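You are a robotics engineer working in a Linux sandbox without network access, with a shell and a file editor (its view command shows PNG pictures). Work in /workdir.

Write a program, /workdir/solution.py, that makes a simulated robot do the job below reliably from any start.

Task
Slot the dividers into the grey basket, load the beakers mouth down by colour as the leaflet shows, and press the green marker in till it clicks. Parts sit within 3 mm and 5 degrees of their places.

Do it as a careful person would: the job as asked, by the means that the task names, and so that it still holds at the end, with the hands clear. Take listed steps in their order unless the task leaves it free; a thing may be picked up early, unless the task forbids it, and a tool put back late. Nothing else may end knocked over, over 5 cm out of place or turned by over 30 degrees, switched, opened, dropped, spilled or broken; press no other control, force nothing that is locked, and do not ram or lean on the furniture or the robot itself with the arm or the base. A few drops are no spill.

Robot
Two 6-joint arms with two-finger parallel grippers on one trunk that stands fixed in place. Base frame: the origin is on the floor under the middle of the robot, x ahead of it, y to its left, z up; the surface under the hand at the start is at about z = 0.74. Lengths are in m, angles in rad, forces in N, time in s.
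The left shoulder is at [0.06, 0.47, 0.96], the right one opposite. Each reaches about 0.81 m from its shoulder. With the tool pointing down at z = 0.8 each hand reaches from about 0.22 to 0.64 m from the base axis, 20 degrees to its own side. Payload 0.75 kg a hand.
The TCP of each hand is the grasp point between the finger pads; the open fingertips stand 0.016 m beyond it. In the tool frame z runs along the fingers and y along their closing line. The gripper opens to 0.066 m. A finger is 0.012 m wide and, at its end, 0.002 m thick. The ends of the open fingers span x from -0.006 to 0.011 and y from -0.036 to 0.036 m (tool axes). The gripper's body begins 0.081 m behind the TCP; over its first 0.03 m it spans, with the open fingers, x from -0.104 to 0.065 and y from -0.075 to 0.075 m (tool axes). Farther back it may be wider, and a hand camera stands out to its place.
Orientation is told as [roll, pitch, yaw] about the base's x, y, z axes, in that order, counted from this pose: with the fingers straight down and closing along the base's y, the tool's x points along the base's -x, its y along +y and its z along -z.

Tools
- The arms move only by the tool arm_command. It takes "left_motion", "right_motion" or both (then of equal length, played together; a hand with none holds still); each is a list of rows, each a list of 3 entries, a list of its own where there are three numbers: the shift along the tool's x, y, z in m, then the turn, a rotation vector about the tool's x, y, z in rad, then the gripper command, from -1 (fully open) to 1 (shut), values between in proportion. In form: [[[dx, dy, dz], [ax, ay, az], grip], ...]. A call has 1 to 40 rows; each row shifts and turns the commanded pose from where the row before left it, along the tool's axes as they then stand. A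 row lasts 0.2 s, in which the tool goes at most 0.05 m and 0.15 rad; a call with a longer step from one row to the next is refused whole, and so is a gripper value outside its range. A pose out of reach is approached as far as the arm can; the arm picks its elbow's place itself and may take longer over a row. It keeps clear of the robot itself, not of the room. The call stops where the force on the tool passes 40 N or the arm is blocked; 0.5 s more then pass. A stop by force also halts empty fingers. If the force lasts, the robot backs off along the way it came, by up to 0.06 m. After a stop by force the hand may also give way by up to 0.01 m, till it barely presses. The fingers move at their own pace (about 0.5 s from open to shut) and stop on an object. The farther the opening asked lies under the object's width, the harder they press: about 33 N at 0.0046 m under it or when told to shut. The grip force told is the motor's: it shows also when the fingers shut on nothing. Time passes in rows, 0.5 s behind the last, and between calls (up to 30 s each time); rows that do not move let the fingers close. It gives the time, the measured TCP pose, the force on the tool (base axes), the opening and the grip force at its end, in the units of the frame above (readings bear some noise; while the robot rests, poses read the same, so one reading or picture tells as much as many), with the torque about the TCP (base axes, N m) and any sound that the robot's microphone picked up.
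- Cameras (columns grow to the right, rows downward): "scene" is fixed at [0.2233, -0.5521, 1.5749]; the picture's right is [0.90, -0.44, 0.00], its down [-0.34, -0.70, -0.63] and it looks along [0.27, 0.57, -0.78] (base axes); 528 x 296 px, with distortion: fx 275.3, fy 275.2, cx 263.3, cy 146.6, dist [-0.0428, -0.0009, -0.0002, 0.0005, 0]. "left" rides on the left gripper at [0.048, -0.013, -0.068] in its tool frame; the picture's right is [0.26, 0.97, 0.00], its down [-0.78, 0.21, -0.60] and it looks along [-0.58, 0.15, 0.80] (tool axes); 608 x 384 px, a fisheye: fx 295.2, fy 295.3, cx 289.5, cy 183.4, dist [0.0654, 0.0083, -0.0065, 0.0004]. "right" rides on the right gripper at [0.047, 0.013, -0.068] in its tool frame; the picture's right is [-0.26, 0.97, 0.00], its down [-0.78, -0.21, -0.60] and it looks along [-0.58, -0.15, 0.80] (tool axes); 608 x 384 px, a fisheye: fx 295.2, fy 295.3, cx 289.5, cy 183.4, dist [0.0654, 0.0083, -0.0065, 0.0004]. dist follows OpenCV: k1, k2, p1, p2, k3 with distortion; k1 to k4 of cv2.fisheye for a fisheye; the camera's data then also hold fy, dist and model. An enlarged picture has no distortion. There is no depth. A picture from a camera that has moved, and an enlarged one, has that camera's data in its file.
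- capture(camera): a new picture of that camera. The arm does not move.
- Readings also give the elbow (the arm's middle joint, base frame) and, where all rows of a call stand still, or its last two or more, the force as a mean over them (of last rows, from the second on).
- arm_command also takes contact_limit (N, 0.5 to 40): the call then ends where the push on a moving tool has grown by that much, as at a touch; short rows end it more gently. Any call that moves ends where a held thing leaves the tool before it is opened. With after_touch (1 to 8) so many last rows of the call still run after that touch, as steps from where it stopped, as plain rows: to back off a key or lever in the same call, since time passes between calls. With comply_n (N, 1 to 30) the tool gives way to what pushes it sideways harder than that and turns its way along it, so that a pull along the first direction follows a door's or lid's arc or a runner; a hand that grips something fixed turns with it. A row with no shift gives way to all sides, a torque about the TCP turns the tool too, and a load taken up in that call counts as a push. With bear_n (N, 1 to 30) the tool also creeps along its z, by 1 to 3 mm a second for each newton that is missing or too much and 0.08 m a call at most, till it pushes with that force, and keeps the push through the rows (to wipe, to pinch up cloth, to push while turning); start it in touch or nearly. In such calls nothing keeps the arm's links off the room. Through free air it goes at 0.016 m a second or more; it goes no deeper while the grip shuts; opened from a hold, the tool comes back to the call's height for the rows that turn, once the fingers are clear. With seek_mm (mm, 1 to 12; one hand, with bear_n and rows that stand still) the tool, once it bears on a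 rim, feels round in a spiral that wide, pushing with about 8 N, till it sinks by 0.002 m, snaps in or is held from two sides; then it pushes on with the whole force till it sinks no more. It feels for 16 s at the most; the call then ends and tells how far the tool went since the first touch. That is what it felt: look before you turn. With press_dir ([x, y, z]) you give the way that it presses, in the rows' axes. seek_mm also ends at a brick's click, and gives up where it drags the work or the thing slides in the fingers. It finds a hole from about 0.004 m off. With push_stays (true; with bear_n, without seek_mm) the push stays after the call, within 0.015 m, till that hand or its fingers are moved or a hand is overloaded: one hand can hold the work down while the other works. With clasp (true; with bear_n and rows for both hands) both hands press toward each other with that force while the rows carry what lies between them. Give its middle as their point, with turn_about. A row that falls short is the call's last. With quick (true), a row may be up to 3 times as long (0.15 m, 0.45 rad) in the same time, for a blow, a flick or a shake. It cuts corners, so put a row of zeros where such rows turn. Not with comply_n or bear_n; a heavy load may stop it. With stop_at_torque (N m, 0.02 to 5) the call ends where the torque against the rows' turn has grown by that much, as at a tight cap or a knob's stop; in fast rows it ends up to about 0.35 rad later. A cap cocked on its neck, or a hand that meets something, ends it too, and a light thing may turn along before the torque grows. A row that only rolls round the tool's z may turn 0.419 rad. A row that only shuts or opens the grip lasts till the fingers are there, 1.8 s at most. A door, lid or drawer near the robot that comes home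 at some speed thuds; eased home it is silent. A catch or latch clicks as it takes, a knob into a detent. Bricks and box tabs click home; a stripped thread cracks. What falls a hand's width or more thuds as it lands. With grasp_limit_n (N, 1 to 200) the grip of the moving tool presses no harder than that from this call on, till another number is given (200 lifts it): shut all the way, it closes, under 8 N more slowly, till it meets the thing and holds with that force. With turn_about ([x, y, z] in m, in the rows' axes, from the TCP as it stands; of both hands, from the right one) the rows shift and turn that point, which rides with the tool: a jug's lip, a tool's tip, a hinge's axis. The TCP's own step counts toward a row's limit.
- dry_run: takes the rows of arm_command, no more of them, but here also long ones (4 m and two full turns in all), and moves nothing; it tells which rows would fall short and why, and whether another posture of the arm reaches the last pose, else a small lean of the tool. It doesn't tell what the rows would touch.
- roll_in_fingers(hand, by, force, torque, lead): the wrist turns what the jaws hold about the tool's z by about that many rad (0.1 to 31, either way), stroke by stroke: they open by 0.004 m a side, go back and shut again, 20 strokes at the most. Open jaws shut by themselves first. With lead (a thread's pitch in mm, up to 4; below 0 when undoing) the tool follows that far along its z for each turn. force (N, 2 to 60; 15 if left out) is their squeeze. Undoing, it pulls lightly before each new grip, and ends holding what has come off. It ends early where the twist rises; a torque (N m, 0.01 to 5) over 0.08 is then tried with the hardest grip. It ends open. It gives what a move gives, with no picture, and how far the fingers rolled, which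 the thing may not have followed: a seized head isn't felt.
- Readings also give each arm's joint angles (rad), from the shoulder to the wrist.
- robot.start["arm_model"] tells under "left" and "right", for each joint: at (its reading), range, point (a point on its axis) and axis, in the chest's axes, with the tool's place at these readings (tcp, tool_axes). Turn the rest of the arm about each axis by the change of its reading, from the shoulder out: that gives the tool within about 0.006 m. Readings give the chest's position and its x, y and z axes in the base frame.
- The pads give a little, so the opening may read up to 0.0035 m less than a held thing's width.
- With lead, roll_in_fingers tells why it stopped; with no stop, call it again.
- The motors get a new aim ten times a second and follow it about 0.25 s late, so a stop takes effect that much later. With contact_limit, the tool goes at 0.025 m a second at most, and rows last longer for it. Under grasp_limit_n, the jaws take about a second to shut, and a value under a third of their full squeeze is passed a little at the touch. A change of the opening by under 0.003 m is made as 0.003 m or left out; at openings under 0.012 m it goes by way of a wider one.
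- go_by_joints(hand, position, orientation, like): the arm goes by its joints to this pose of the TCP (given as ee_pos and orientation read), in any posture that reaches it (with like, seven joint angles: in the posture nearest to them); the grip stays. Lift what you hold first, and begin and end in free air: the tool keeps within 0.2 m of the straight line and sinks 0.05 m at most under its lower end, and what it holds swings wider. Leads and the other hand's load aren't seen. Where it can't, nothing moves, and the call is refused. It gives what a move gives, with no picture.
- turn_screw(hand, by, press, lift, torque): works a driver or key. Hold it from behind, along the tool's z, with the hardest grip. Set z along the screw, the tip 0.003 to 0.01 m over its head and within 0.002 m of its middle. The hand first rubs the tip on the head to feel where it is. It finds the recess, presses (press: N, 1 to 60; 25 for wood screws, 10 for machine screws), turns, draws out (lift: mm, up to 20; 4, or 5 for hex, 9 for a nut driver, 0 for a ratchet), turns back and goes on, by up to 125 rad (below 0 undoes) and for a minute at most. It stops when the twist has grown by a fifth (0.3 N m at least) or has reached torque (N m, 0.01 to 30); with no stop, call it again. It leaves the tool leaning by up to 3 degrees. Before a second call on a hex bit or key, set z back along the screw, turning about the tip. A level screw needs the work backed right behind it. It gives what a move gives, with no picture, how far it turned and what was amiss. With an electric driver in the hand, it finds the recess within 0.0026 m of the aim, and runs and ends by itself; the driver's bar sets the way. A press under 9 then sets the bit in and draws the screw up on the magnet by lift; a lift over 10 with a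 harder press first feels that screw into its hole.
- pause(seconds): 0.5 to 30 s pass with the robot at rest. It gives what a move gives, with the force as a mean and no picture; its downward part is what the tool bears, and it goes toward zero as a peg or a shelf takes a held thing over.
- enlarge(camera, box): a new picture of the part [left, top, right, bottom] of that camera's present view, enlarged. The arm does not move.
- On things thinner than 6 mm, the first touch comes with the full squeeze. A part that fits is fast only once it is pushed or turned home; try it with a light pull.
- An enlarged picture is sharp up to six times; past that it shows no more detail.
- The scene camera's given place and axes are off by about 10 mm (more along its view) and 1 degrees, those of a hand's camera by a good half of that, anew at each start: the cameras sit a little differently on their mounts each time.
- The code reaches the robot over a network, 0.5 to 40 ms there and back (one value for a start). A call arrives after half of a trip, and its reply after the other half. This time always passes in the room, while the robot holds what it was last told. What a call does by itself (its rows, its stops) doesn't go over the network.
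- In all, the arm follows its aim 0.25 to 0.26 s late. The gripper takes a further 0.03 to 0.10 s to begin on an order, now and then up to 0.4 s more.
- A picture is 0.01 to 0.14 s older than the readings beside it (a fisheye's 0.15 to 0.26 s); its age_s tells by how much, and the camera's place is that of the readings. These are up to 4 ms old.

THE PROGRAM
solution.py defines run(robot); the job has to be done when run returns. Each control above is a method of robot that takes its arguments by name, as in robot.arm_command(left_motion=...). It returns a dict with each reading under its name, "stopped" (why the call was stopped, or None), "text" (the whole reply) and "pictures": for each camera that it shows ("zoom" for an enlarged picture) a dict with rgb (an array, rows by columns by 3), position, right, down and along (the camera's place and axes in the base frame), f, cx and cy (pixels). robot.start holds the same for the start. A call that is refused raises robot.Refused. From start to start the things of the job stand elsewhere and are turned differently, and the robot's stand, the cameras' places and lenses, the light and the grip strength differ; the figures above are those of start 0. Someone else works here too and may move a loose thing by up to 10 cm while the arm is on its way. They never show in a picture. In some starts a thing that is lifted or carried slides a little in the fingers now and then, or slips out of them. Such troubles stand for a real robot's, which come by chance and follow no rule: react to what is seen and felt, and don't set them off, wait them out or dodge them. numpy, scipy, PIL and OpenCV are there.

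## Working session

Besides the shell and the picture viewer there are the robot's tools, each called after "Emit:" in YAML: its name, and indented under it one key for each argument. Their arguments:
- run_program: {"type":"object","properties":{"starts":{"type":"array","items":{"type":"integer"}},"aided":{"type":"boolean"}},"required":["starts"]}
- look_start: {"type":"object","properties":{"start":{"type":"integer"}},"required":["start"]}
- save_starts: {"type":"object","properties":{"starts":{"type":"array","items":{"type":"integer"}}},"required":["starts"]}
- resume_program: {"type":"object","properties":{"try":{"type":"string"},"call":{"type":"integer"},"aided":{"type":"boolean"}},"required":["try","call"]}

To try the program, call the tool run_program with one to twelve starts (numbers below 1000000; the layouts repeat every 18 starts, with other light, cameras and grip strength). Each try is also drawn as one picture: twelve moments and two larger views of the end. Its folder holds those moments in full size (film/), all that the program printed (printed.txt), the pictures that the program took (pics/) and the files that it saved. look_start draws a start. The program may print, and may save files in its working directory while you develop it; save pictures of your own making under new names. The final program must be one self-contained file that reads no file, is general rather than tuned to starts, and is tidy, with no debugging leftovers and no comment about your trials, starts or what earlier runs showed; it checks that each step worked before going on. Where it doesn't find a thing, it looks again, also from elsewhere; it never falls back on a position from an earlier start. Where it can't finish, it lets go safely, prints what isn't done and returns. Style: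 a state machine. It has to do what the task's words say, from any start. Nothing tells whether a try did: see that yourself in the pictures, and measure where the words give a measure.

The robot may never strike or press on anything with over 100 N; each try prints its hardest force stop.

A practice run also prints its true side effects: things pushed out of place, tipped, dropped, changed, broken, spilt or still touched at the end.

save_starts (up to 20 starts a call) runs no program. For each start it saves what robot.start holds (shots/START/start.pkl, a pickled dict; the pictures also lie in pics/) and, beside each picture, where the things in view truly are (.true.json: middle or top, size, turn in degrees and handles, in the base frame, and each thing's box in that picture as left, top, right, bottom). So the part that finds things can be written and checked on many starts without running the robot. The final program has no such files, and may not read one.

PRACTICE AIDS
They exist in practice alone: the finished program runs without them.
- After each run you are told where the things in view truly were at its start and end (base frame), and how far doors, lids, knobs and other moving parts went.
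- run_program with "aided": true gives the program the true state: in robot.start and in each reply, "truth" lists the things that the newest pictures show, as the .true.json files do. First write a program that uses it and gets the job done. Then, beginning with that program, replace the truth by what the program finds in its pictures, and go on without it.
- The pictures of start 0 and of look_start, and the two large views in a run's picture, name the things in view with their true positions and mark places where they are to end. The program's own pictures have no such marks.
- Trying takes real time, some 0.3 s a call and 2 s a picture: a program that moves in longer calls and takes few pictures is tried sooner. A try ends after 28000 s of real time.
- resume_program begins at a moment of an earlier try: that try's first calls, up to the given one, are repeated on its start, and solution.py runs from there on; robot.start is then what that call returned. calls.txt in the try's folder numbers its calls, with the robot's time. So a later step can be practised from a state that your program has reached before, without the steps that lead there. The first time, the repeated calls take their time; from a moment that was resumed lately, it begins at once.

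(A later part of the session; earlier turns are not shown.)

```bash
cd /workdir && sed -n 2600,2850p solution.py
```

```text
        part.settings += 1
        self.counts['troubles in a row'] = 0
        return State.CHECK

    def side_view(self):
        """A picture of the part and the basket from the hand that does not carry."""
        scene = self.scene
        view = scene.look(scene.other(self.move.arm), np.vstack([self.move.part.corners(0.01), scene.basket.corners()]))
        if not scene.sight_basket(view, 0):
            raise Trouble('the basket is not where it was')
        return view

    def watch(self):
        """Measures from the side how the part has slid or tipped in the fingers; gives its feet's heights over their places."""
        scene, arm, view = self.scene, self.move.arm, self.side_view()
        if not scene.sight_load(view, arm, ALONG_PADS):
            closer = scene.look(view.arm, arm.load.corners(0.015))
            closer.pose = view.pose
            if not scene.sight_load(closer, arm, ALONG_PADS):
                raise Trouble(f'the {arm.load.name} is not to be made out in the hand')
        feet = apply(inverse(self.move.end) @ arm.load.T, arm.load.feet)
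        return feet[:, 2]

    def tip_back(self):
        """Tips the divider in the fingers till it is held as planned, by bearing its lower end on the basket's rim."""
        move, arm, divider = self.move, self.move.arm, self.move.part
        planned = move.end @ move.grasp
        low, high = sorted(apply(planned, self.feet()), key=lambda foot: foot[2])
        drop, pinch = (high - low)[2] / 2, apply(inverse(arm.hold), PINCH)
        if drop < 0.005:
            return
        way = 0.025 * unit((low - high) * [1, 1, 0]) + (RIM - FLOOR) * UP
        goal = arm.above(shift(way + apply(move.end, pinch) - apply(planned, PINCH)) @ planned, 0)
        arm.hoist(arm.tool, max(0.0, goal[2, 3] + drop + 0.012 - arm.tool[2, 3]), 0.007, free=False)
        arm.line(arm.above(goal, arm.tool[2, 3] - goal[2, 3]))
        arm.hoist(goal, drop + 0.006, 0.01)
        arm.lower(goal, step=0.004)
        arm.bear(divider, shift(apply(arm.tool, PINCH) - apply(move.end, pinch)) @ move.end)
        arm.hoist(goal, 0.018, 0.007, free=False)
        self.watch()

    def slot(self):
        """Slots the divider into its grooves, with the other hand's camera watching from the side."""
        arm, entry = self.move.arm, RIM - FLOOR + 0.005
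        self.bring()
        self.watch()
        for _ in range(4):
            self.tip_back()
            self.come_to(entry + 0.002, 0.0015)
            self.look_down()
            self.watch()
            goal, middle = self.goal(), self.feet().mean(0)
            arm.settle(arm.above(goal, entry), self.feet(), 0.0005)
            arm.lower(arm.above(goal, entry - 0.018), middle, 0.005)
            if self.watch().max() < entry - 0.013:
                arm.lower(goal, middle)
                arm.push(goal, 4.0, middle)
                if is_down(self.watch()):
                    arm.relax()
                    return self.let_go()
            arm.hoist(goal, entry + 0.012, 0.007, free=False)
            self.watch()
        raise Trouble('the divider does not go into its grooves')

    def set_down(self):
        """Stands the beaker in its cell, or on the table for the other hand."""
        scene, move, arm = self.scene, self.move, self.move.arm
        view = self.bring()
        self.measure_load(view)
        scene.review(view)
        if scene.occupant(move.end, move.part):
            raise Trouble('something stands where the beaker is to go')
        self.come_to(0.06, 0.002)
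        self.measure_load(self.look_down())
        self.come_to(0.012, 0.0015)
        goal, foot = arm.above(self.goal(), 0.0015), self.feet()[0]
        arm.line(goal, 0.004)
        arm.settle(goal, [foot], 0.0005, 0.0012)
        if arm.miss(goal, foot)[2] < -0.008:
            raise Trouble('the beaker does not get down to the floor')
        return self.let_go()

    def insert(self):
        """Sets the marker's pin in the socket and lets go."""
        scene, arm, marker = self.scene, self.move.arm, self.move.part
        self.bring()
        scene.sounds.clear()
        self.measure_load(scene.look(arm, marker.corners(0.012)))
        for _ in range(3):
            self.come_to(PIN_LENGTH + 0.006, 0.0015)
            self.look_down()
            self.measure_load(scene.look(arm, marker.corners(0.012)))
            goal, pin = self.goal(), self.feet()[0]
            arm.settle(arm.above(goal, PIN_LENGTH + 0.003), [pin], 0.0005)
            arm.lower(arm.above(goal, MARKER_STROKE - 0.002), pin, 0.003, 0.005, 0.7)
            self.measure_load(scene.look(arm, marker.corners(0.012)))
            if (marker.place - self.move.end[:3, 3])[2] < MARKER_STROKE + 0.0013:
                arm.relax(0.5)
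                self.let_go()
                marker.T, marker.unfinished = shift(MARKER_STROKE * UP) @ marker.T, True
                arm.hoist(arm.tool, 0.03, 0.006, free=False)
                self.move = self.planner.press_move(marker)
                return State.PRESS if self.move else State.CHOOSE
            arm.hoist(goal, PIN_LENGTH + 0.012, 0.005, free=False)
        raise Trouble('the marker does not go into its socket')

    def sight_cap(self):
        """Lifts the hand off the marker, and measures how that sits in its socket."""
        scene, arm, marker = self.scene, self.move.arm, self.move.part
        arm.hoist(arm.tool, self.move.end[2, 3] + 0.046 - apply(arm.tool, FINGERTIP)[2], 0.006, free=False)
        arm.set_gap(marker.opening)
        cap = scene.sight_in_socket(self.look_down(), marker)
        return scene.sight_in_socket(self.side_view(), marker) if cap is None else cap

    def bear_on_cap(self, offset, upright, most):
        """Sets the shut fingertips on the cap, draws it upright and presses ever harder while it stays so, till it clicks."""
        scene, arm, axes = self.scene, self.move.arm, self.scene.basket.T[:3, :3]
        stance = scene.basket.T @ self.move.seat.T @ self.move.grasp
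        goal = aim = shift(axes @ [*upright, offset[2]]) @ stance
        touch, force = shift(axes @ [*(CAP_LEVER * (offset[:2] - upright)), 0]) @ goal, 3
        scene.sounds.clear()
        arm.set_gap(0)
        arm.line(arm.above(touch, arm.tool[2, 3] - touch[2, 3]))
        arm.hoist(touch, 0.004, 0.005)
        arm.settle(arm.above(touch, 0.004), [FINGERTIP], 0.0005, 0.001)
        arm.line(touch, 0.002, free=False)
        arm.push(touch, force, FINGERTIP)
        for _ in range(16):
            arm.push(shift(-(arm.miss(goal, FINGERTIP)[2] + 0.001) * UP) @ aim, force, FINGERTIP)
            drift = arm.miss(goal, FINGERTIP)[:2]
            aim = shift(*(0.6 * drift), 0) @ aim
            force += 3 * (np.linalg.norm(drift) < 0.0012)
            if 'snap' in scene.sounds or force > most or np.linalg.norm(drift) > 0.005:
                break
        arm.relax()

    def press(self):
        """Presses the marker in till it clicks, and looks that it stays down."""
        scene, arm, marker, upright = self.scene, self.move.arm, self.move.part, None
        scene.park(scene.other(arm))
        scene.travel(arm, self.move.end @ self.move.grasp, 0.03)
        self.post_watcher()
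        while True:
            cap = self.sight_cap()
            if 'snap' in scene.sounds and (cap is None or cap[2, 3] < 0.75 * MARKER_STROKE):
                marker.T, marker.unfinished, marker.fixed = scene.basket.T @ shift(SOCKET), False, True
                scene.basket.marked = True
                return self.straighten(cap)
            self.counts['presses'] += 1
            if cap is None or self.counts['presses'] > MOST_PRESSES:
                scene.things.remove(marker)
                raise Trouble('the marker has not clicked')
            upright = 0.6 * cap[:2, 3] if upright is None else 0.5 * upright
            self.bear_on_cap(cap[:3, 3], upright, min(22 + 3 * self.counts['presses'], 34))

    def straighten(self, cap):
        """Draws the clicked marker upright for as long as its slant and its shift show it to lean."""
        for _ in range(4):
            lean = np.zeros(2) if cap is None else (cap[:2, 2] + cap[:2, 3] / CAP_ARM) / 2
            if np.linalg.norm(lean) < 0.04:
                break
            self.bear_on_cap(cap[:3, 3], cap[:2, 3] - CAP_ARM * lean, 9)
            cap = self.sight_cap()
        return State.CHOOSE

    # -- Checking -------------------------------------------------------------------------------

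    def check(self):
        """Draws the hand back and looks where the part has come to rest."""
        scene, arm, part = self.scene, self.move.arm, self.move.part
        self.last_seen = part.place
        arm.hoist(arm.tool, HOVER - apply(arm.tool, PINCH)[2], 0.01)
        if isinstance(part, Divider):
            view, seat = self.side_view(), scene.basket.T @ self.move.seat.T
            T, fit = part.locate_held(view, scene.parts, 0.0006)
            feet = apply(inverse(seat) @ T, part.feet)
            if not part.good(fit):
                scene.things.remove(part)
            elif np.abs(feet[:, 1]).max() > 0.005 or not is_down(feet[:, 2]):
                part.T, part.unfinished = T, True
        else:
            scene.examine(part, arm)
        return State.CHOOSE

    def inspect(self):
        """Measures all beakers in the basket once more, each from above."""
        scene = self.scene
        unseen = {part: inverse(scene.basket.T) @ part.T for part in scene.things
                  if isinstance(part, Beaker) and scene.in_basket(part)}
        while unseen:
            chosen = max(unseen, key=lambda part: part.place[1])
            view = scene.examine(chosen, min(scene.arms, key=lambda arm: np.linalg.norm(chosen.place - arm.chain.shoulder)))
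            for part in list(unseen):
                clear = view.overlooks(part.place, 0.88) and part.coloured(view, scene.parts)[0] > 0.9
                if part is chosen or part not in scene.things or (clear and scene.sight(view, part)):
                    before = scene.basket.T @ unseen.pop(part)
                    if np.linalg.norm(before[:3, 3] - part.place) < 0.002:
                        part.T = between(before, part.T, 0.5)
        self.inspected = True
        return State.CHOOSE

    def recover(self):
        """Gets the hands clear, and looks again at what a hand had to do with."""
        scene = self.scene
        for arm in scene.arms:
            arm.wait()
            if arm.load and not arm.holds:
                self.last_seen = arm.load.place
                scene.things.remove(arm.load)
                arm.load = None
            if not arm.load and arm.grip == 1:
                arm.set_gap(min(arm.gap + 0.016, OPEN_GAP))
            try:
                scene.rise(arm)
            except Trouble:
                arm.shrug()
        if scene.front is None:
            return State.CALIBRATE
        scene.review(scene.find_basket(next(arm for arm in scene.arms if not arm.load)))
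        return State.CHOOSE

    def put_back(self):
        """Sets what a hand holds down where it was taken."""
        scene = self.scene
        for arm in [arm for arm in scene.arms if arm.holds]:
            part, goal = arm.load, arm.load.origin @ inverse(arm.hold)
            scene.park(scene.other(arm))
            scene.travel(arm, goal, 0.03)
            arm.settle(arm.above(goal, 0.03), apply(arm.hold, part.feet))
            arm.lower(arm.above(goal, 0))
            arm.relax()
            arm.set_gap(part.opening)
            part.T = part.origin
            scene.rise(arm)
        return State.CHOOSE

    def finish(self):
        """Empties the hands and takes them away."""
        self.put_back()
        for arm in self.scene.arms:
            self.scene.park(arm)
        return State.DONE


def run(robot):
    Job(robot).run()
```

```bash
cd /workdir && cp solution.py /tmp/final_v1.py && md5sum solution.py
```

```text
124c61e71958fb6e07b26b9fef8292cc  solution.py
```

Emit:
run_program:
  starts: [212,213,214,215,216,217,218,219,220,221,222,223]

```text
start 212: the program ran to its end; ended at 1486 s after 1070 calls; force stops 0; side effects: none; picture: runs/043_start212/film.png
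truly, at the start (base frame, m): grey beaker basket middle [0.504, -0.025, 0.766], turned -76.0 degrees; long black divider middle [0.424, 0.298, 0.768], turned -108.0 degrees; short white divider middle [0.474, 0.282, 0.768], turned 72.0 degrees; long black divider middle [0.523, 0.267, 0.768], turned -108.0 degrees; short white divider middle [0.573, 0.251, 0.768], turned 72.0 degrees; blue beaker middle [0.315, -0.222, 0.784], turned 85.0 degrees; blue beaker middle [0.491, -0.332, 0.784], turned 91.0 degrees; blue beaker middle [0.636, -0.464, 0.784], turned 98.0 degrees; yellow beaker middle [0.378, -0.308, 0.784], turned 84.0 degrees; yellow beaker middle [0.493, -0.427, 0.784], turned 57.0 degrees; yellow beaker middle [0.576, -0.263, 0.784], turned 77.0 degrees; red beaker middle [0.361, -0.466, 0.784], turned 120.0 degrees; red beaker middle [0.491, -0.242, 0.784], turned 104.0 degrees; red beaker middle [0.656, -0.298, 0.784], turned 91.0 degrees; green marker middle [0.296, 0.084, 0.756], turned -97.0 degrees; marker block middle [0.296, 0.084, 0.747], turned -97.0 degrees
truly, at the end (base frame, m): grey beaker basket middle [0.493, -0.006, 0.766], turned -93.0 degrees; long black divider middle [0.471, -0.004, 0.768], turned -93.0 degrees; short white divider middle [0.509, 0.031, 0.768], turned 176.0 degrees; long black divider middle [0.541, -0.009, 0.768], turned -93.0 degrees; short white divider middle [0.503, -0.044, 0.768], turned 176.0 degrees; blue beaker middle [0.581, 0.063, 0.79], turned 115.0 degrees; blue beaker middle [0.572, -0.086, 0.79], turned 111.0 degrees; blue beaker middle [0.576, -0.012, 0.79], turned 140.0 degrees; yellow beaker middle [0.501, -0.082, 0.79], turned 102.0 degrees; yellow beaker middle [0.511, 0.068, 0.79],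 turned 121.0 degrees; yellow beaker middle [0.506, -0.005, 0.79], turned 100.0 degrees; red beaker middle [0.431, -0.076, 0.79], turned 160.0 degrees; red beaker middle [0.437, -0.002, 0.79], turned 133.0 degrees; red beaker middle [0.441, 0.072, 0.79], turned 142.0 degrees; green marker middle [0.383, 0.001, 0.795], turned -79.0 degrees; black filter handle middle [0.35, 0.6, 0.765], turned -90.0 degrees

start 213: the program ran to its end; ended at 2095 s after 1515 calls; force stops 0; side effects: none; picture: runs/043_start213/film.png
truly, at the start (base frame, m): grey beaker basket middle [0.532, 0.062, 0.766], turned 22.0 degrees; long black divider middle [0.521, 0.358, 0.768], turned -89.0 degrees; short white divider middle [0.573, 0.359, 0.768], turned 91.0 degrees; long black divider middle [0.625, 0.359, 0.768], turned -89.0 degrees; short white divider middle [0.677, 0.36, 0.768], turned 91.0 degrees; blue beaker middle [0.407, -0.158, 0.784], turned 61.0 degrees; blue beaker middle [0.501, -0.249, 0.784], turned 93.0 degrees; blue beaker middle [0.653, -0.324, 0.784], turned 86.0 degrees; yellow beaker middle [0.41, -0.261, 0.784], turned 85.0 degrees; yellow beaker middle [0.549, -0.355, 0.784], turned 83.0 degrees; yellow beaker middle [0.647, -0.173, 0.784], turned 92.0 degrees; red beaker middle [0.449, -0.381, 0.784], turned 65.0 degrees; red beaker middle [0.505, -0.153, 0.784], turned 82.0 degrees; red beaker middle [0.631, -0.247, 0.784], turned 90.0 degrees; green marker middle [0.373, 0.268, 0.756], turned -109.0 degrees; marker block middle [0.373, 0.268, 0.747], turned -109.0 degrees
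truly, at the end (base frame, m): grey beaker basket middle [0.515, 0.075, 0.766], turned -1.0 degrees; long black divider middle [0.516, 0.124, 0.768], turned -1.0 degrees; short white divider middle [0.478, 0.09, 0.768], turned 88.0 degrees; long black divider middle [0.514, 0.054, 0.768], turned -2.0 degrees; short white divider middle [0.553, 0.088, 0.768], turned 88.0 degrees; blue beaker middle [0.516, 0.158, 0.79], turned 78.0 degrees; blue beaker middle [0.591, 0.157, 0.79], turned 100.0 degrees; blue beaker middle [0.441, 0.159, 0.79], turned 137.0 degrees; yellow beaker middle [0.515, 0.088, 0.79], turned 116.0 degrees; yellow beaker middle [0.59, 0.086, 0.79], turned 138.0 degrees; yellow beaker middle [0.439, 0.089, 0.79], turned 102.0 degrees; red beaker middle [0.588, 0.017, 0.79], turned 108.0 degrees; red beaker middle [0.513, 0.018, 0.79], turned 102.0 degrees; red beaker middle [0.439, 0.02, 0.79], turned -67.0 degrees; green marker middle [0.512, -0.035, 0.795], turned -116.0 degrees; marker block middle [0.374, 0.272, 0.747], turned -101.0 degrees
set: the blue beaker has left the left hand
set: the red beaker has left the right hand
set: the red beaker has left the right hand

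start 214: the program ran to its end; ended at 1295 s after 958 calls; force stops 0; side effects: none; picture: runs/043_start214/film.png
truly, at the start (base frame, m): grey beaker basket middle [0.467, 0.033, 0.766], turned -88.0 degrees; long black divider middle [0.45, 0.316, 0.768], turned -83.0 degrees; short white divider middle [0.502, 0.322, 0.768], turned 97.0 degrees; long black divider middle [0.554, 0.329, 0.768], turned -83.0 degrees; short white divider middle [0.605, 0.335, 0.768], turned 97.0 degrees; blue beaker middle [0.287, -0.149, 0.784], turned 112.0 degrees; blue beaker middle [0.414, -0.287, 0.784], turned 96.0 degrees; blue beaker middle [0.627, -0.371, 0.784], turned 81.0 degrees; yellow beaker middle [0.33, -0.282, 0.784], turned 76.0 degrees; yellow beaker middle [0.5, -0.421, 0.784], turned 113.0 degrees; yellow beaker middle [0.527, -0.148, 0.784], turned 79.0 degrees; red beaker middle [0.325, -0.388, 0.784], turned 122.0 degrees; red beaker middle [0.399, -0.19, 0.784], turned 86.0 degrees; red beaker middle [0.501, -0.266, 0.784], turned 91.0 degrees; green marker middle [0.336, 0.219, 0.756], turned -116.0 degrees; marker block middle [0.336, 0.219, 0.747], turned -116.0 degrees
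truly, at the end (base frame, m): grey beaker basket middle [0.463, 0.049, 0.766], turned -90.0 degrees; long black divider middle [0.441, 0.048, 0.768], turned -90.0 degrees; short white divider middle [0.475, 0.086, 0.768], turned -179.0 degrees; long black divider middle [0.511, 0.049, 0.768], turned -90.0 degrees; short white divider middle [0.476, 0.011, 0.768], turned -180.0 degrees; blue beaker middle [0.546, 0.05, 0.79], turned 112.0 degrees; blue beaker middle [0.544, 0.126, 0.79], turned 163.0 degrees; blue beaker middle [0.547, -0.028, 0.79], turned 116.0 degrees; yellow beaker middle [0.475, 0.123, 0.79], turned 132.0 degrees; yellow beaker middle [0.477, -0.026, 0.79], turned 148.0 degrees; yellow beaker middle [0.477, 0.049, 0.79], turned 113.0 degrees; red beaker middle [0.407, -0.027, 0.79], turned 146.0 degrees; red beaker middle [0.406, 0.049, 0.79], turned 99.0 degrees; red beaker middle [0.406, 0.123, 0.79], turned 159.0 degrees; green marker middle [0.353, 0.048, 0.795], turned -93.0 degrees; steel baffle middle [0.465, 0.581, 0.749], turned -90.0 degrees

start 215: the program ran to its end; ended at 1164 s after 840 calls; force stops 0; side effects: none; picture: runs/043_start215/film.png
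truly, at the start (base frame, m): grey beaker basket middle [0.392, 0.024, 0.766], turned -3.0 degrees; long black divider middle [0.407, 0.28, 0.768], turned -53.0 degrees; short white divider middle [0.448, 0.312, 0.768], turned 127.0 degrees; long black divider middle [0.49, 0.343, 0.768], turned -53.0 degrees; short white divider middle [0.531, 0.375, 0.768], turned 127.0 degrees; blue beaker middle [0.302, -0.149, 0.784], turned 91.0 degrees; blue beaker middle [0.42, -0.235, 0.784], turned 101.0 degrees; blue beaker middle [0.531, -0.368, 0.784], turned 85.0 degrees; yellow beaker middle [0.313, -0.257, 0.784], turned 98.0 degrees; yellow beaker middle [0.445, -0.346, 0.784], turned 68.0 degrees; yellow beaker middle [0.584, -0.142, 0.784], turned 59.0 degrees; red beaker middle [0.336, -0.372, 0.784], turned 98.0 degrees; red beaker middle [0.445, -0.151, 0.784], turned 88.0 degrees; red beaker middle [0.56, -0.275, 0.784], turned 119.0 degrees; green marker middle [0.283, 0.202, 0.756], turned -66.0 degrees; marker block middle [0.283, 0.202, 0.747], turned -66.0 degrees
truly, at the end (base frame, m): grey beaker basket middle [0.392, 0.024, 0.766], turned -2.0 degrees; long black divider middle [0.394, 0.072, 0.768], turned -3.0 degrees; short white divider middle [0.43, 0.035, 0.768], turned 87.0 degrees; long black divider middle [0.391, 0.002, 0.768], turned -2.0 degrees; short white divider middle [0.356, 0.038, 0.768], turned 87.0 degrees; blue beaker middle [0.47, 0.102, 0.79], turned 124.0 degrees; blue beaker middle [0.32, 0.11, 0.79], turned 133.0 degrees; blue beaker middle [0.395, 0.107, 0.79], turned 151.0 degrees; yellow beaker middle [0.318, 0.041, 0.79], turned 107.0 degrees; yellow beaker middle [0.393, 0.037, 0.79], turned 100.0 degrees;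 yellow beaker middle [0.468, 0.035, 0.79], turned 79.0 degrees; red beaker middle [0.315, -0.03, 0.79], turned 129.0 degrees; red beaker middle [0.39, -0.033, 0.79], turned 98.0 degrees; red beaker middle [0.466, -0.035, 0.79], turned 140.0 degrees; green marker middle [0.387, -0.086, 0.794], turned 10.0 degrees; divider stand middle [0.468, 0.327, 0.75], turned -53.0 degrees

start 216: the program ran to its end; ended at 1005 s after 706 calls; force stops 0; side effects: none; picture: runs/043_start216/film.png
truly, at the start (base frame, m): grey beaker basket middle [0.461, 0.056, 0.766], turned -72.0 degrees; long black divider middle [0.462, 0.365, 0.768], turned -78.0 degrees; short white divider middle [0.512, 0.376, 0.768], turned 102.0 degrees; long black divider middle [0.563, 0.387, 0.768], turned -78.0 degrees; short white divider middle [0.614, 0.398, 0.768], turned 102.0 degrees; blue beaker middle [0.329, -0.161, 0.784], turned 108.0 degrees; blue beaker middle [0.449, -0.258, 0.784], turned 92.0 degrees; blue beaker middle [0.608, -0.335, 0.784], turned 83.0 degrees; yellow beaker middle [0.31, -0.247, 0.784], turned 84.0 degrees; yellow beaker middle [0.465, -0.341, 0.784], turned 103.0 degrees; yellow beaker middle [0.584, -0.146, 0.784], turned 106.0 degrees; red beaker middle [0.322, -0.337, 0.784], turned 83.0 degrees; red beaker middle [0.418, -0.144, 0.784], turned 76.0 degrees; red beaker middle [0.576, -0.234, 0.784], turned 90.0 degrees; green marker middle [0.349, 0.337, 0.756], turned -118.0 degrees; marker block middle [0.349, 0.337, 0.747], turned -118.0 degrees
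truly, at the end (base frame, m): grey beaker basket middle [0.459, 0.072, 0.766], turned -73.0 degrees; long black divider middle [0.438, 0.066, 0.768], turned -73.0 degrees; short white divider middle [0.46, 0.113, 0.768], turned -163.0 degrees; long black divider middle [0.505, 0.086, 0.768], turned -73.0 degrees; short white divider middle [0.482, 0.041, 0.768], turned -163.0 degrees; blue beaker middle [0.537, 0.096, 0.79], turned 142.0 degrees; blue beaker middle [0.516, 0.168, 0.79], turned 168.0 degrees; yellow beaker middle [0.31, -0.247, 0.784], turned 84.0 degrees; yellow beaker middle [0.465, -0.341, 0.784], turned 103.0 degrees; yellow beaker middle [0.584, -0.146, 0.784], turned 106.0 degrees; red beaker middle [0.322, -0.337, 0.784], turned 83.0 degrees; red beaker middle [0.418, -0.144, 0.784], turned 76.0 degrees; red beaker middle [0.576, -0.234, 0.784], turned 90.0 degrees; green marker middle [0.349, 0.337, 0.756], turned -118.0 degrees; marker block middle [0.349, 0.337, 0.747], turned -118.0 degrees; black filter handle middle [0.35, 0.7, 0.765], turned -90.0 degrees
pick: the left arm was stopped on its way
set: the blue beaker cannot be put down as it is held
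recover: the blue beaker has left the left hand
not done: a blue beaker is not in its place
not done: a yellow beaker is not in its place
not done: a yellow beaker is not in its place
not done: a yellow beaker is not in its place
not done: a red beaker is not in its place
not done: a red beaker is not in its place
not done: a red beaker is not in its place
not done: a green marker is not in its place

start 217: the program ran to its end; ended at 700 s after 496 calls; force stops 0; side effects: none; picture: runs/043_start217/film.png
truly, at the start (base frame, m): grey beaker basket middle [0.478, 0.018, 0.766], turned 82.0 degrees; long black divider middle [0.454, 0.346, 0.768], turned -97.0 degrees; short white divider middle [0.506, 0.34, 0.768], turned 83.0 degrees; long black divider middle [0.558, 0.334, 0.768], turned -97.0 degrees; short white divider middle [0.609, 0.328, 0.768], turned 83.0 degrees; blue beaker middle [0.39, -0.197, 0.784], turned 83.0 degrees; blue beaker middle [0.54, -0.295, 0.784], turned 101.0 degrees; blue beaker middle [0.728, -0.345, 0.784], turned 103.0 degrees; yellow beaker middle [0.421, -0.283, 0.784], turned 116.0 degrees; yellow beaker middle [0.571, -0.39, 0.784], turned 109.0 degrees; yellow beaker middle [0.633, -0.209, 0.784], turned 65.0 degrees; red beaker middle [0.39, -0.381, 0.784], turned 93.0 degrees; red beaker middle [0.536, -0.174, 0.784], turned 68.0 degrees; red beaker middle [0.631, -0.293, 0.784], turned 94.0 degrees; green marker middle [0.352, 0.251, 0.756], turned -51.0 degrees; marker block middle [0.352, 0.251, 0.747], turned -51.0 degrees
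truly, at the end (base frame, m): grey beaker basket middle [0.461, 0.056, 0.766], turned 104.0 degrees; long black divider middle [0.414, 0.044, 0.768], turned -76.0 degrees; short white divider middle [0.439, 0.088, 0.768], turned -166.0 degrees; long black divider middle [0.482, 0.061, 0.768], turned -76.0 degrees; short white divider middle [0.457, 0.016, 0.768], turned -166.0 degrees; blue beaker middle [0.399, -0.037, 0.79], turned 88.0 degrees; blue beaker middle [0.381, 0.036, 0.79], turned 116.0 degrees; blue beaker middle [0.818, -0.285, 0.767], turned 123.0 degrees; yellow beaker middle [0.421, -0.283, 0.784], turned 116.0 degrees; yellow beaker middle [0.571, -0.39, 0.784], turned 109.0 degrees; yellow beaker middle [0.633, -0.209, 0.784], turned 65.0 degrees; red beaker middle [0.39, -0.381, 0.784], turned 93.0 degrees; red beaker middle [0.536, -0.174, 0.784], turned 68.0 degrees; red beaker middle [0.631, -0.293, 0.784], turned 94.0 degrees; green marker middle [0.352, 0.251, 0.756], turned -51.0 degrees; divider stand middle [0.53, 0.338, 0.75], turned -97.0 degrees
set: the blue beaker has left the right hand
not done: a blue beaker is not in its place
not done: a yellow beaker is not in its place
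not done: a yellow beaker is not in its place
not done: a yellow beaker is not in its place
not done: a red beaker is not in its place
not done: a red beaker is not in its place
not done: a red beaker is not in its place
not done: a green marker is not in its place

start 218: the program ran to its end; ended at 1388 s after 999 calls; force stops 0; side effects: none; picture: runs/043_start218/film.png
truly, at the start (base frame, m): grey beaker basket middle [0.463, 0.072, 0.766], turned -12.0 degrees; long black divider middle [0.468, 0.375, 0.768], turned -98.0 degrees; short white divider middle [0.519, 0.368, 0.768], turned 82.0 degrees; long black divider middle [0.571, 0.361, 0.768], turned -98.0 degrees; short white divider middle [0.622, 0.354, 0.768], turned 82.0 degrees; blue beaker middle [0.324, -0.151, 0.784], turned 68.0 degrees; blue beaker middle [0.463, -0.245, 0.784], turned 58.0 degrees; blue beaker middle [0.668, -0.354, 0.784], turned 114.0 degrees; yellow beaker middle [0.343, -0.236, 0.784], turned 84.0 degrees; yellow beaker middle [0.484, -0.375, 0.784], turned 100.0 degrees; yellow beaker middle [0.578, -0.131, 0.784], turned 84.0 degrees; red beaker middle [0.346, -0.371, 0.784], turned 122.0 degrees; red beaker middle [0.444, -0.152, 0.784], turned 89.0 degrees; red beaker middle [0.562, -0.271, 0.784], turned 112.0 degrees; green marker middle [0.365, 0.322, 0.756], turned -79.0 degrees; marker block middle [0.365, 0.322, 0.747], turned -79.0 degrees
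truly, at the end (base frame, m): grey beaker basket middle [0.464, 0.071, 0.766], turned -12.0 degrees; long black divider middle [0.459, 0.049, 0.768], turned -12.0 degrees; short white divider middle [0.429, 0.091, 0.768], turned 78.0 degrees; long black divider middle [0.473, 0.118, 0.768], turned -12.0 degrees; short white divider middle [0.502, 0.077, 0.768], turned 78.0 degrees; blue beaker middle [0.555, 0.138, 0.79], turned 102.0 degrees; blue beaker middle [0.481, 0.153, 0.79], turned 113.0 degrees; blue beaker middle [0.407, 0.167, 0.79], turned 169.0 degrees; yellow beaker middle [0.54, 0.067, 0.79], turned 107.0 degrees; yellow beaker middle [0.393, 0.099, 0.79], turned 144.0 degrees; yellow beaker middle [0.466, 0.082, 0.79], turned 105.0 degrees; red beaker middle [0.38, 0.03, 0.79], turned 144.0 degrees; red beaker middle [0.453, 0.015, 0.79], turned 100.0 degrees; red beaker middle [0.526, 0.0, 0.79], turned 134.0 degrees; green marker middle [0.441, -0.037, 0.794], turned 22.0 degrees; marker block middle [0.365, 0.322, 0.747], turned -79.0 degrees

start 219: the program ran to its end; ended at 1382 s after 961 calls; force stops 0; side effects: none; picture: runs/043_start219/film.png
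truly, at the start (base frame, m): grey beaker basket middle [0.482, 0.007, 0.766], turned 54.0 degrees; long black divider middle [0.454, 0.299, 0.768], turned -72.0 degrees; short white divider middle [0.503, 0.315, 0.768], turned 108.0 degrees; long black divider middle [0.553, 0.331, 0.768], turned -72.0 degrees; short white divider middle [0.602, 0.347, 0.768], turned 108.0 degrees; blue beaker middle [0.394, -0.22, 0.784], turned 100.0 degrees; blue beaker middle [0.499, -0.283, 0.784], turned 103.0 degrees; blue beaker middle [0.566, -0.375, 0.784], turned 103.0 degrees; yellow beaker middle [0.367, -0.303, 0.784], turned 89.0 degrees; yellow beaker middle [0.483, -0.415, 0.784], turned 86.0 degrees; yellow beaker middle [0.605, -0.206, 0.784], turned 94.0 degrees; red beaker middle [0.341, -0.426, 0.784], turned 78.0 degrees; red beaker middle [0.481, -0.205, 0.784], turned 90.0 degrees; red beaker middle [0.593, -0.291, 0.784], turned 95.0 degrees; green marker middle [0.295, 0.247, 0.756], turned -102.0 degrees; marker block middle [0.295, 0.247, 0.747], turned -102.0 degrees
truly, at the end (base frame, m): grey beaker basket middle [0.484, 0.045, 0.766], turned 67.0 degrees; long black divider middle [0.44, 0.064, 0.768], turned -113.0 degrees; short white divider middle [0.487, 0.085, 0.768], turned 157.0 degrees; long black divider middle [0.504, 0.037, 0.768], turned -113.0 degrees; short white divider middle [0.458, 0.016, 0.768], turned 157.0 degrees; blue beaker middle [0.378, 0.009, 0.79], turned 132.0 degrees; blue beaker middle [0.437, 0.147, 0.79], turned 156.0 degrees; blue beaker middle [0.408, 0.079, 0.79], turned 158.0 degrees; yellow beaker middle [0.501, 0.119, 0.79], turned 88.0 degrees; yellow beaker middle [0.442, -0.018, 0.79], turned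 96.0 degrees; yellow beaker middle [0.471, 0.051, 0.79], turned 125.0 degrees; red beaker middle [0.566, 0.091, 0.79], turned 157.0 degrees; red beaker middle [0.535, 0.022, 0.79], turned 133.0 degrees; red beaker middle [0.506, -0.046, 0.79], turned 94.0 degrees; green marker middle [0.585, 0.002, 0.794], turned -13.0 degrees; steel baffle middle [0.515, 0.581, 0.749], turned -90.0 degrees

start 220: the program ran to its end; ended at 1490 s after 1071 calls; force stops 0; side effects: none; picture: runs/043_start220/film.png
truly, at the start (base frame, m): grey beaker basket middle [0.509, 0.139, 0.766], turned 172.0 degrees; long black divider middle [0.457, 0.449, 0.768], turned -80.0 degrees; short white divider middle [0.508, 0.458, 0.768], turned 100.0 degrees; long black divider middle [0.559, 0.468, 0.768], turned -80.0 degrees; short white divider middle [0.61, 0.477, 0.768], turned 100.0 degrees; blue beaker middle [0.378, -0.052, 0.784], turned 108.0 degrees; blue beaker middle [0.481, -0.139, 0.784], turned 90.0 degrees; blue beaker middle [0.693, -0.144, 0.784], turned 90.0 degrees; yellow beaker middle [0.311, -0.159, 0.784], turned 102.0 degrees; yellow beaker middle [0.508, -0.252, 0.784], turned 65.0 degrees; yellow beaker middle [0.575, -0.058, 0.784], turned 99.0 degrees; red beaker middle [0.393, -0.27, 0.784], turned 113.0 degrees; red beaker middle [0.478, -0.061, 0.784], turned 86.0 degrees; red beaker middle [0.59, -0.142, 0.784], turned 101.0 degrees; green marker middle [0.319, 0.339, 0.756], turned -105.0 degrees; marker block middle [0.319, 0.339, 0.747], turned -105.0 degrees
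truly, at the end (base frame, m): grey beaker basket middle [0.509, 0.138, 0.766], turned 173.0 degrees; long black divider middle [0.512, 0.16, 0.768], turned -8.0 degrees; short white divider middle [0.471, 0.13, 0.768], turned 83.0 degrees; long black divider middle [0.503, 0.09, 0.768], turned -8.0 degrees; short white divider middle [0.545, 0.12, 0.768], turned 83.0 degrees; blue beaker middle [0.573, 0.046, 0.79], turned 123.0 degrees; blue beaker middle [0.425, 0.065, 0.79], turned 115.0 degrees; blue beaker middle [0.499, 0.056, 0.79], turned 118.0 degrees; yellow beaker middle [0.582, 0.116, 0.79], turned 138.0 degrees; yellow beaker middle [0.508, 0.125, 0.79], turned 113.0 degrees; yellow beaker middle [0.434, 0.135, 0.79], turned 147.0 degrees; red beaker middle [0.442, 0.204, 0.79], turned 139.0 degrees; red beaker middle [0.592, 0.185, 0.79], turned 112.0 degrees; red beaker middle [0.517, 0.195, 0.79], turned 130.0 degrees; green marker middle [0.523, 0.247, 0.795], turned -156.0 degrees; marker block middle [0.318, 0.34, 0.747], turned -105.0 degrees
pick: the red beaker has left the left hand

start 221: the program ran to its end; ended at 1544 s after 1135 calls; force stops 0; side effects: none; picture: runs/043_start221/film.png
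truly, at the start (base frame, m): grey beaker basket middle [0.499, 0.048, 0.766], turned -171.0 degrees; long black divider middle [0.494, 0.383, 0.768], turned -112.0 degrees; short white divider middle [0.542, 0.363, 0.768], turned 68.0 degrees; long black divider middle [0.59, 0.344, 0.768], turned -112.0 degrees; short white divider middle [0.638, 0.324, 0.768], turned 68.0 degrees; blue beaker middle [0.366, -0.167, 0.784], turned 83.0 degrees; blue beaker middle [0.471, -0.239, 0.784], turned 87.0 degrees; blue beaker middle [0.583, -0.379, 0.784], turned 70.0 degrees; yellow beaker middle [0.337, -0.253, 0.784], turned 76.0 degrees; yellow beaker middle [0.465, -0.377, 0.784], turned 84.0 degrees; yellow beaker middle [0.571, -0.167, 0.784], turned 90.0 degrees; red beaker middle [0.386, -0.352, 0.784], turned 82.0 degrees; red beaker middle [0.467, -0.156, 0.784], turned 116.0 degrees; red beaker middle [0.683, -0.25, 0.784], turned 105.0 degrees; green marker middle [0.307, 0.18, 0.756], turned -94.0 degrees; marker block middle [0.307, 0.18, 0.747], turned -94.0 degrees
truly, at the end (base frame, m): grey beaker basket middle [0.481, 0.084, 0.766], turned -171.0 degrees; long black divider middle [0.478, 0.106, 0.768], turned -171.0 degrees; short white divider middle [0.446, 0.066, 0.768], turned -81.0 degrees; long black divider middle [0.488, 0.037, 0.768], turned -171.0 degrees; short white divider middle [0.52, 0.077, 0.768], turned -81.0 degrees; blue beaker middle [0.567, 0.013, 0.79], turned 126.0 degrees; blue beaker middle [0.419, -0.008, 0.79], turned 107.0 degrees; blue beaker middle [0.493, 0.003, 0.79], turned 98.0 degrees; yellow beaker middle [0.557, 0.082, 0.79], turned 125.0 degrees; yellow beaker middle [0.482, 0.071, 0.79], turned 149.0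 degrees; yellow beaker middle [0.409, 0.061, 0.79], turned 121.0 degrees; red beaker middle [0.547, 0.152, 0.79], turned 146.0 degrees; red beaker middle [0.472, 0.141, 0.79], turned 169.0 degrees; red beaker middle [0.399, 0.129, 0.79], turned 158.0 degrees; green marker middle [0.464, 0.193, 0.795], turned -107.0 degrees; black filter handle middle [0.35, 0.7, 0.765], turned -90.0 degrees
pick: the yellow beaker has left the left hand

start 222: the program ran to its end; ended at 1666 s after 1200 calls; force stops 0; side effects: none; picture: runs/043_start222/film.png
truly, at the start (base frame, m): grey beaker basket middle [0.513, 0.161, 0.766], turned -156.0 degrees; long black divider middle [0.417, 0.459, 0.768], turned -83.0 degrees; long black divider middle [0.52, 0.472, 0.768], turned -83.0 degrees; short white divider middle [0.572, 0.478, 0.768], turned 97.0 degrees; blue beaker middle [0.308, -0.052, 0.784], turned 74.0 degrees; blue beaker middle [0.499, -0.154, 0.784], turned 83.0 degrees; blue beaker middle [0.563, -0.278, 0.784], turned 107.0 degrees; yellow beaker middle [0.369, -0.16, 0.784], turned 77.0 degrees; yellow beaker middle [0.466, -0.258, 0.784], turned 104.0 degrees; yellow beaker middle [0.563, -0.062, 0.784], turned 67.0 degrees; red beaker middle [0.382, -0.264, 0.784], turned 80.0 degrees; red beaker middle [0.474, -0.048, 0.784], turned 86.0 degrees; red beaker middle [0.605, -0.175, 0.784], turned 102.0 degrees; green marker middle [0.298, 0.299, 0.756], turned -85.0 degrees; marker block middle [0.298, 0.299, 0.747], turned -85.0 degrees
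truly, at the end (base frame, m): grey beaker basket middle [0.514, 0.159, 0.766], turned -156.0 degrees; long black divider middle [0.506, 0.179, 0.768], turned 24.0 degrees; short white divider middle [0.486, 0.132, 0.768], turned 114.0 degrees; long black divider middle [0.533, 0.115, 0.768], turned 23.0 degrees; short white divider middle [0.554, 0.162, 0.768], turned 114.0 degrees; blue beaker middle [0.615, 0.113, 0.79], turned 120.0 degrees; blue beaker middle [0.547, 0.084, 0.79], turned 105.0 degrees; blue beaker middle [0.477, 0.054, 0.79], turned 130.0 degrees; yellow beaker middle [0.589, 0.176, 0.79], turned 113.0 degrees; yellow beaker middle [0.45, 0.117, 0.79], turned 149.0 degrees; yellow beaker middle [0.519, 0.147, 0.79], turned 113.0 degrees; red beaker middle [0.492, 0.211, 0.79], turned 166.0 degrees; red beaker middle [0.561, 0.24, 0.79], turned 143.0 degrees; red beaker middle [0.422, 0.182, 0.79], turned 148.0 degrees; green marker middle [0.47, 0.26, 0.795], turned -85.0 degrees; divider stand middle [0.494, 0.468, 0.75], turned -83.0 degrees
set: the red beaker has left the left hand

start 223: the program ran to its end; ended at 1565 s after 1119 calls; force stops 0; side effects: none; picture: runs/043_start223/film.png
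truly, at the start (base frame, m): grey beaker basket middle [0.524, 0.048, 0.766], turned -110.0 degrees; long black divider middle [0.426, 0.365, 0.768], turned -105.0 degrees; short white divider middle [0.476, 0.351, 0.768], turned 75.0 degrees; long black divider middle [0.527, 0.338, 0.768], turned -105.0 degrees; short white divider middle [0.577, 0.324, 0.768], turned 75.0 degrees; blue beaker middle [0.316, -0.143, 0.784], turned 112.0 degrees; blue beaker middle [0.466, -0.25, 0.784], turned 86.0 degrees; blue beaker middle [0.678, -0.263, 0.784], turned 76.0 degrees; yellow beaker middle [0.355, -0.234, 0.784], turned 86.0 degrees; yellow beaker middle [0.467, -0.371, 0.784], turned 74.0 degrees; yellow beaker middle [0.591, -0.164, 0.784], turned 77.0 degrees; red beaker middle [0.335, -0.359, 0.784], turned 100.0 degrees; red beaker middle [0.458, -0.161, 0.784], turned 104.0 degrees; red beaker middle [0.57, -0.297, 0.784], turned 79.0 degrees; green marker middle [0.321, 0.321, 0.756], turned -92.0 degrees; marker block middle [0.321, 0.321, 0.747], turned -92.0 degrees
truly, at the end (base frame, m): grey beaker basket middle [0.492, 0.048, 0.766], turned -91.0 degrees; long black divider middle [0.469, 0.048, 0.768], turned -91.0 degrees; short white divider middle [0.505, 0.085, 0.768], turned 179.0 degrees; long black divider middle [0.54, 0.047, 0.768], turned -91.0 degrees; short white divider middle [0.504, 0.009, 0.768], turned 179.0 degrees; blue beaker middle [0.575, 0.046, 0.79], turned 110.0 degrees; blue beaker middle [0.574, 0.121, 0.79], turned 153.0 degrees; blue beaker middle [0.574, -0.029, 0.79], turned 97.0 degrees; yellow beaker middle [0.504, 0.122, 0.79], turned 152.0 degrees; yellow beaker middle [0.503, -0.028, 0.79], turned 105.0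 degrees; yellow beaker middle [0.505, 0.047, 0.79], turned 104.0 degrees; red beaker middle [0.435, 0.123, 0.79], turned 166.0 degrees; red beaker middle [0.434, -0.026, 0.79], turned 115.0 degrees; red beaker middle [0.436, 0.048, 0.79], turned 112.0 degrees; green marker middle [0.382, 0.05, 0.795], turned -92.0 degrees; marker block middle [0.321, 0.321, 0.747], turned -92.0 degrees
```

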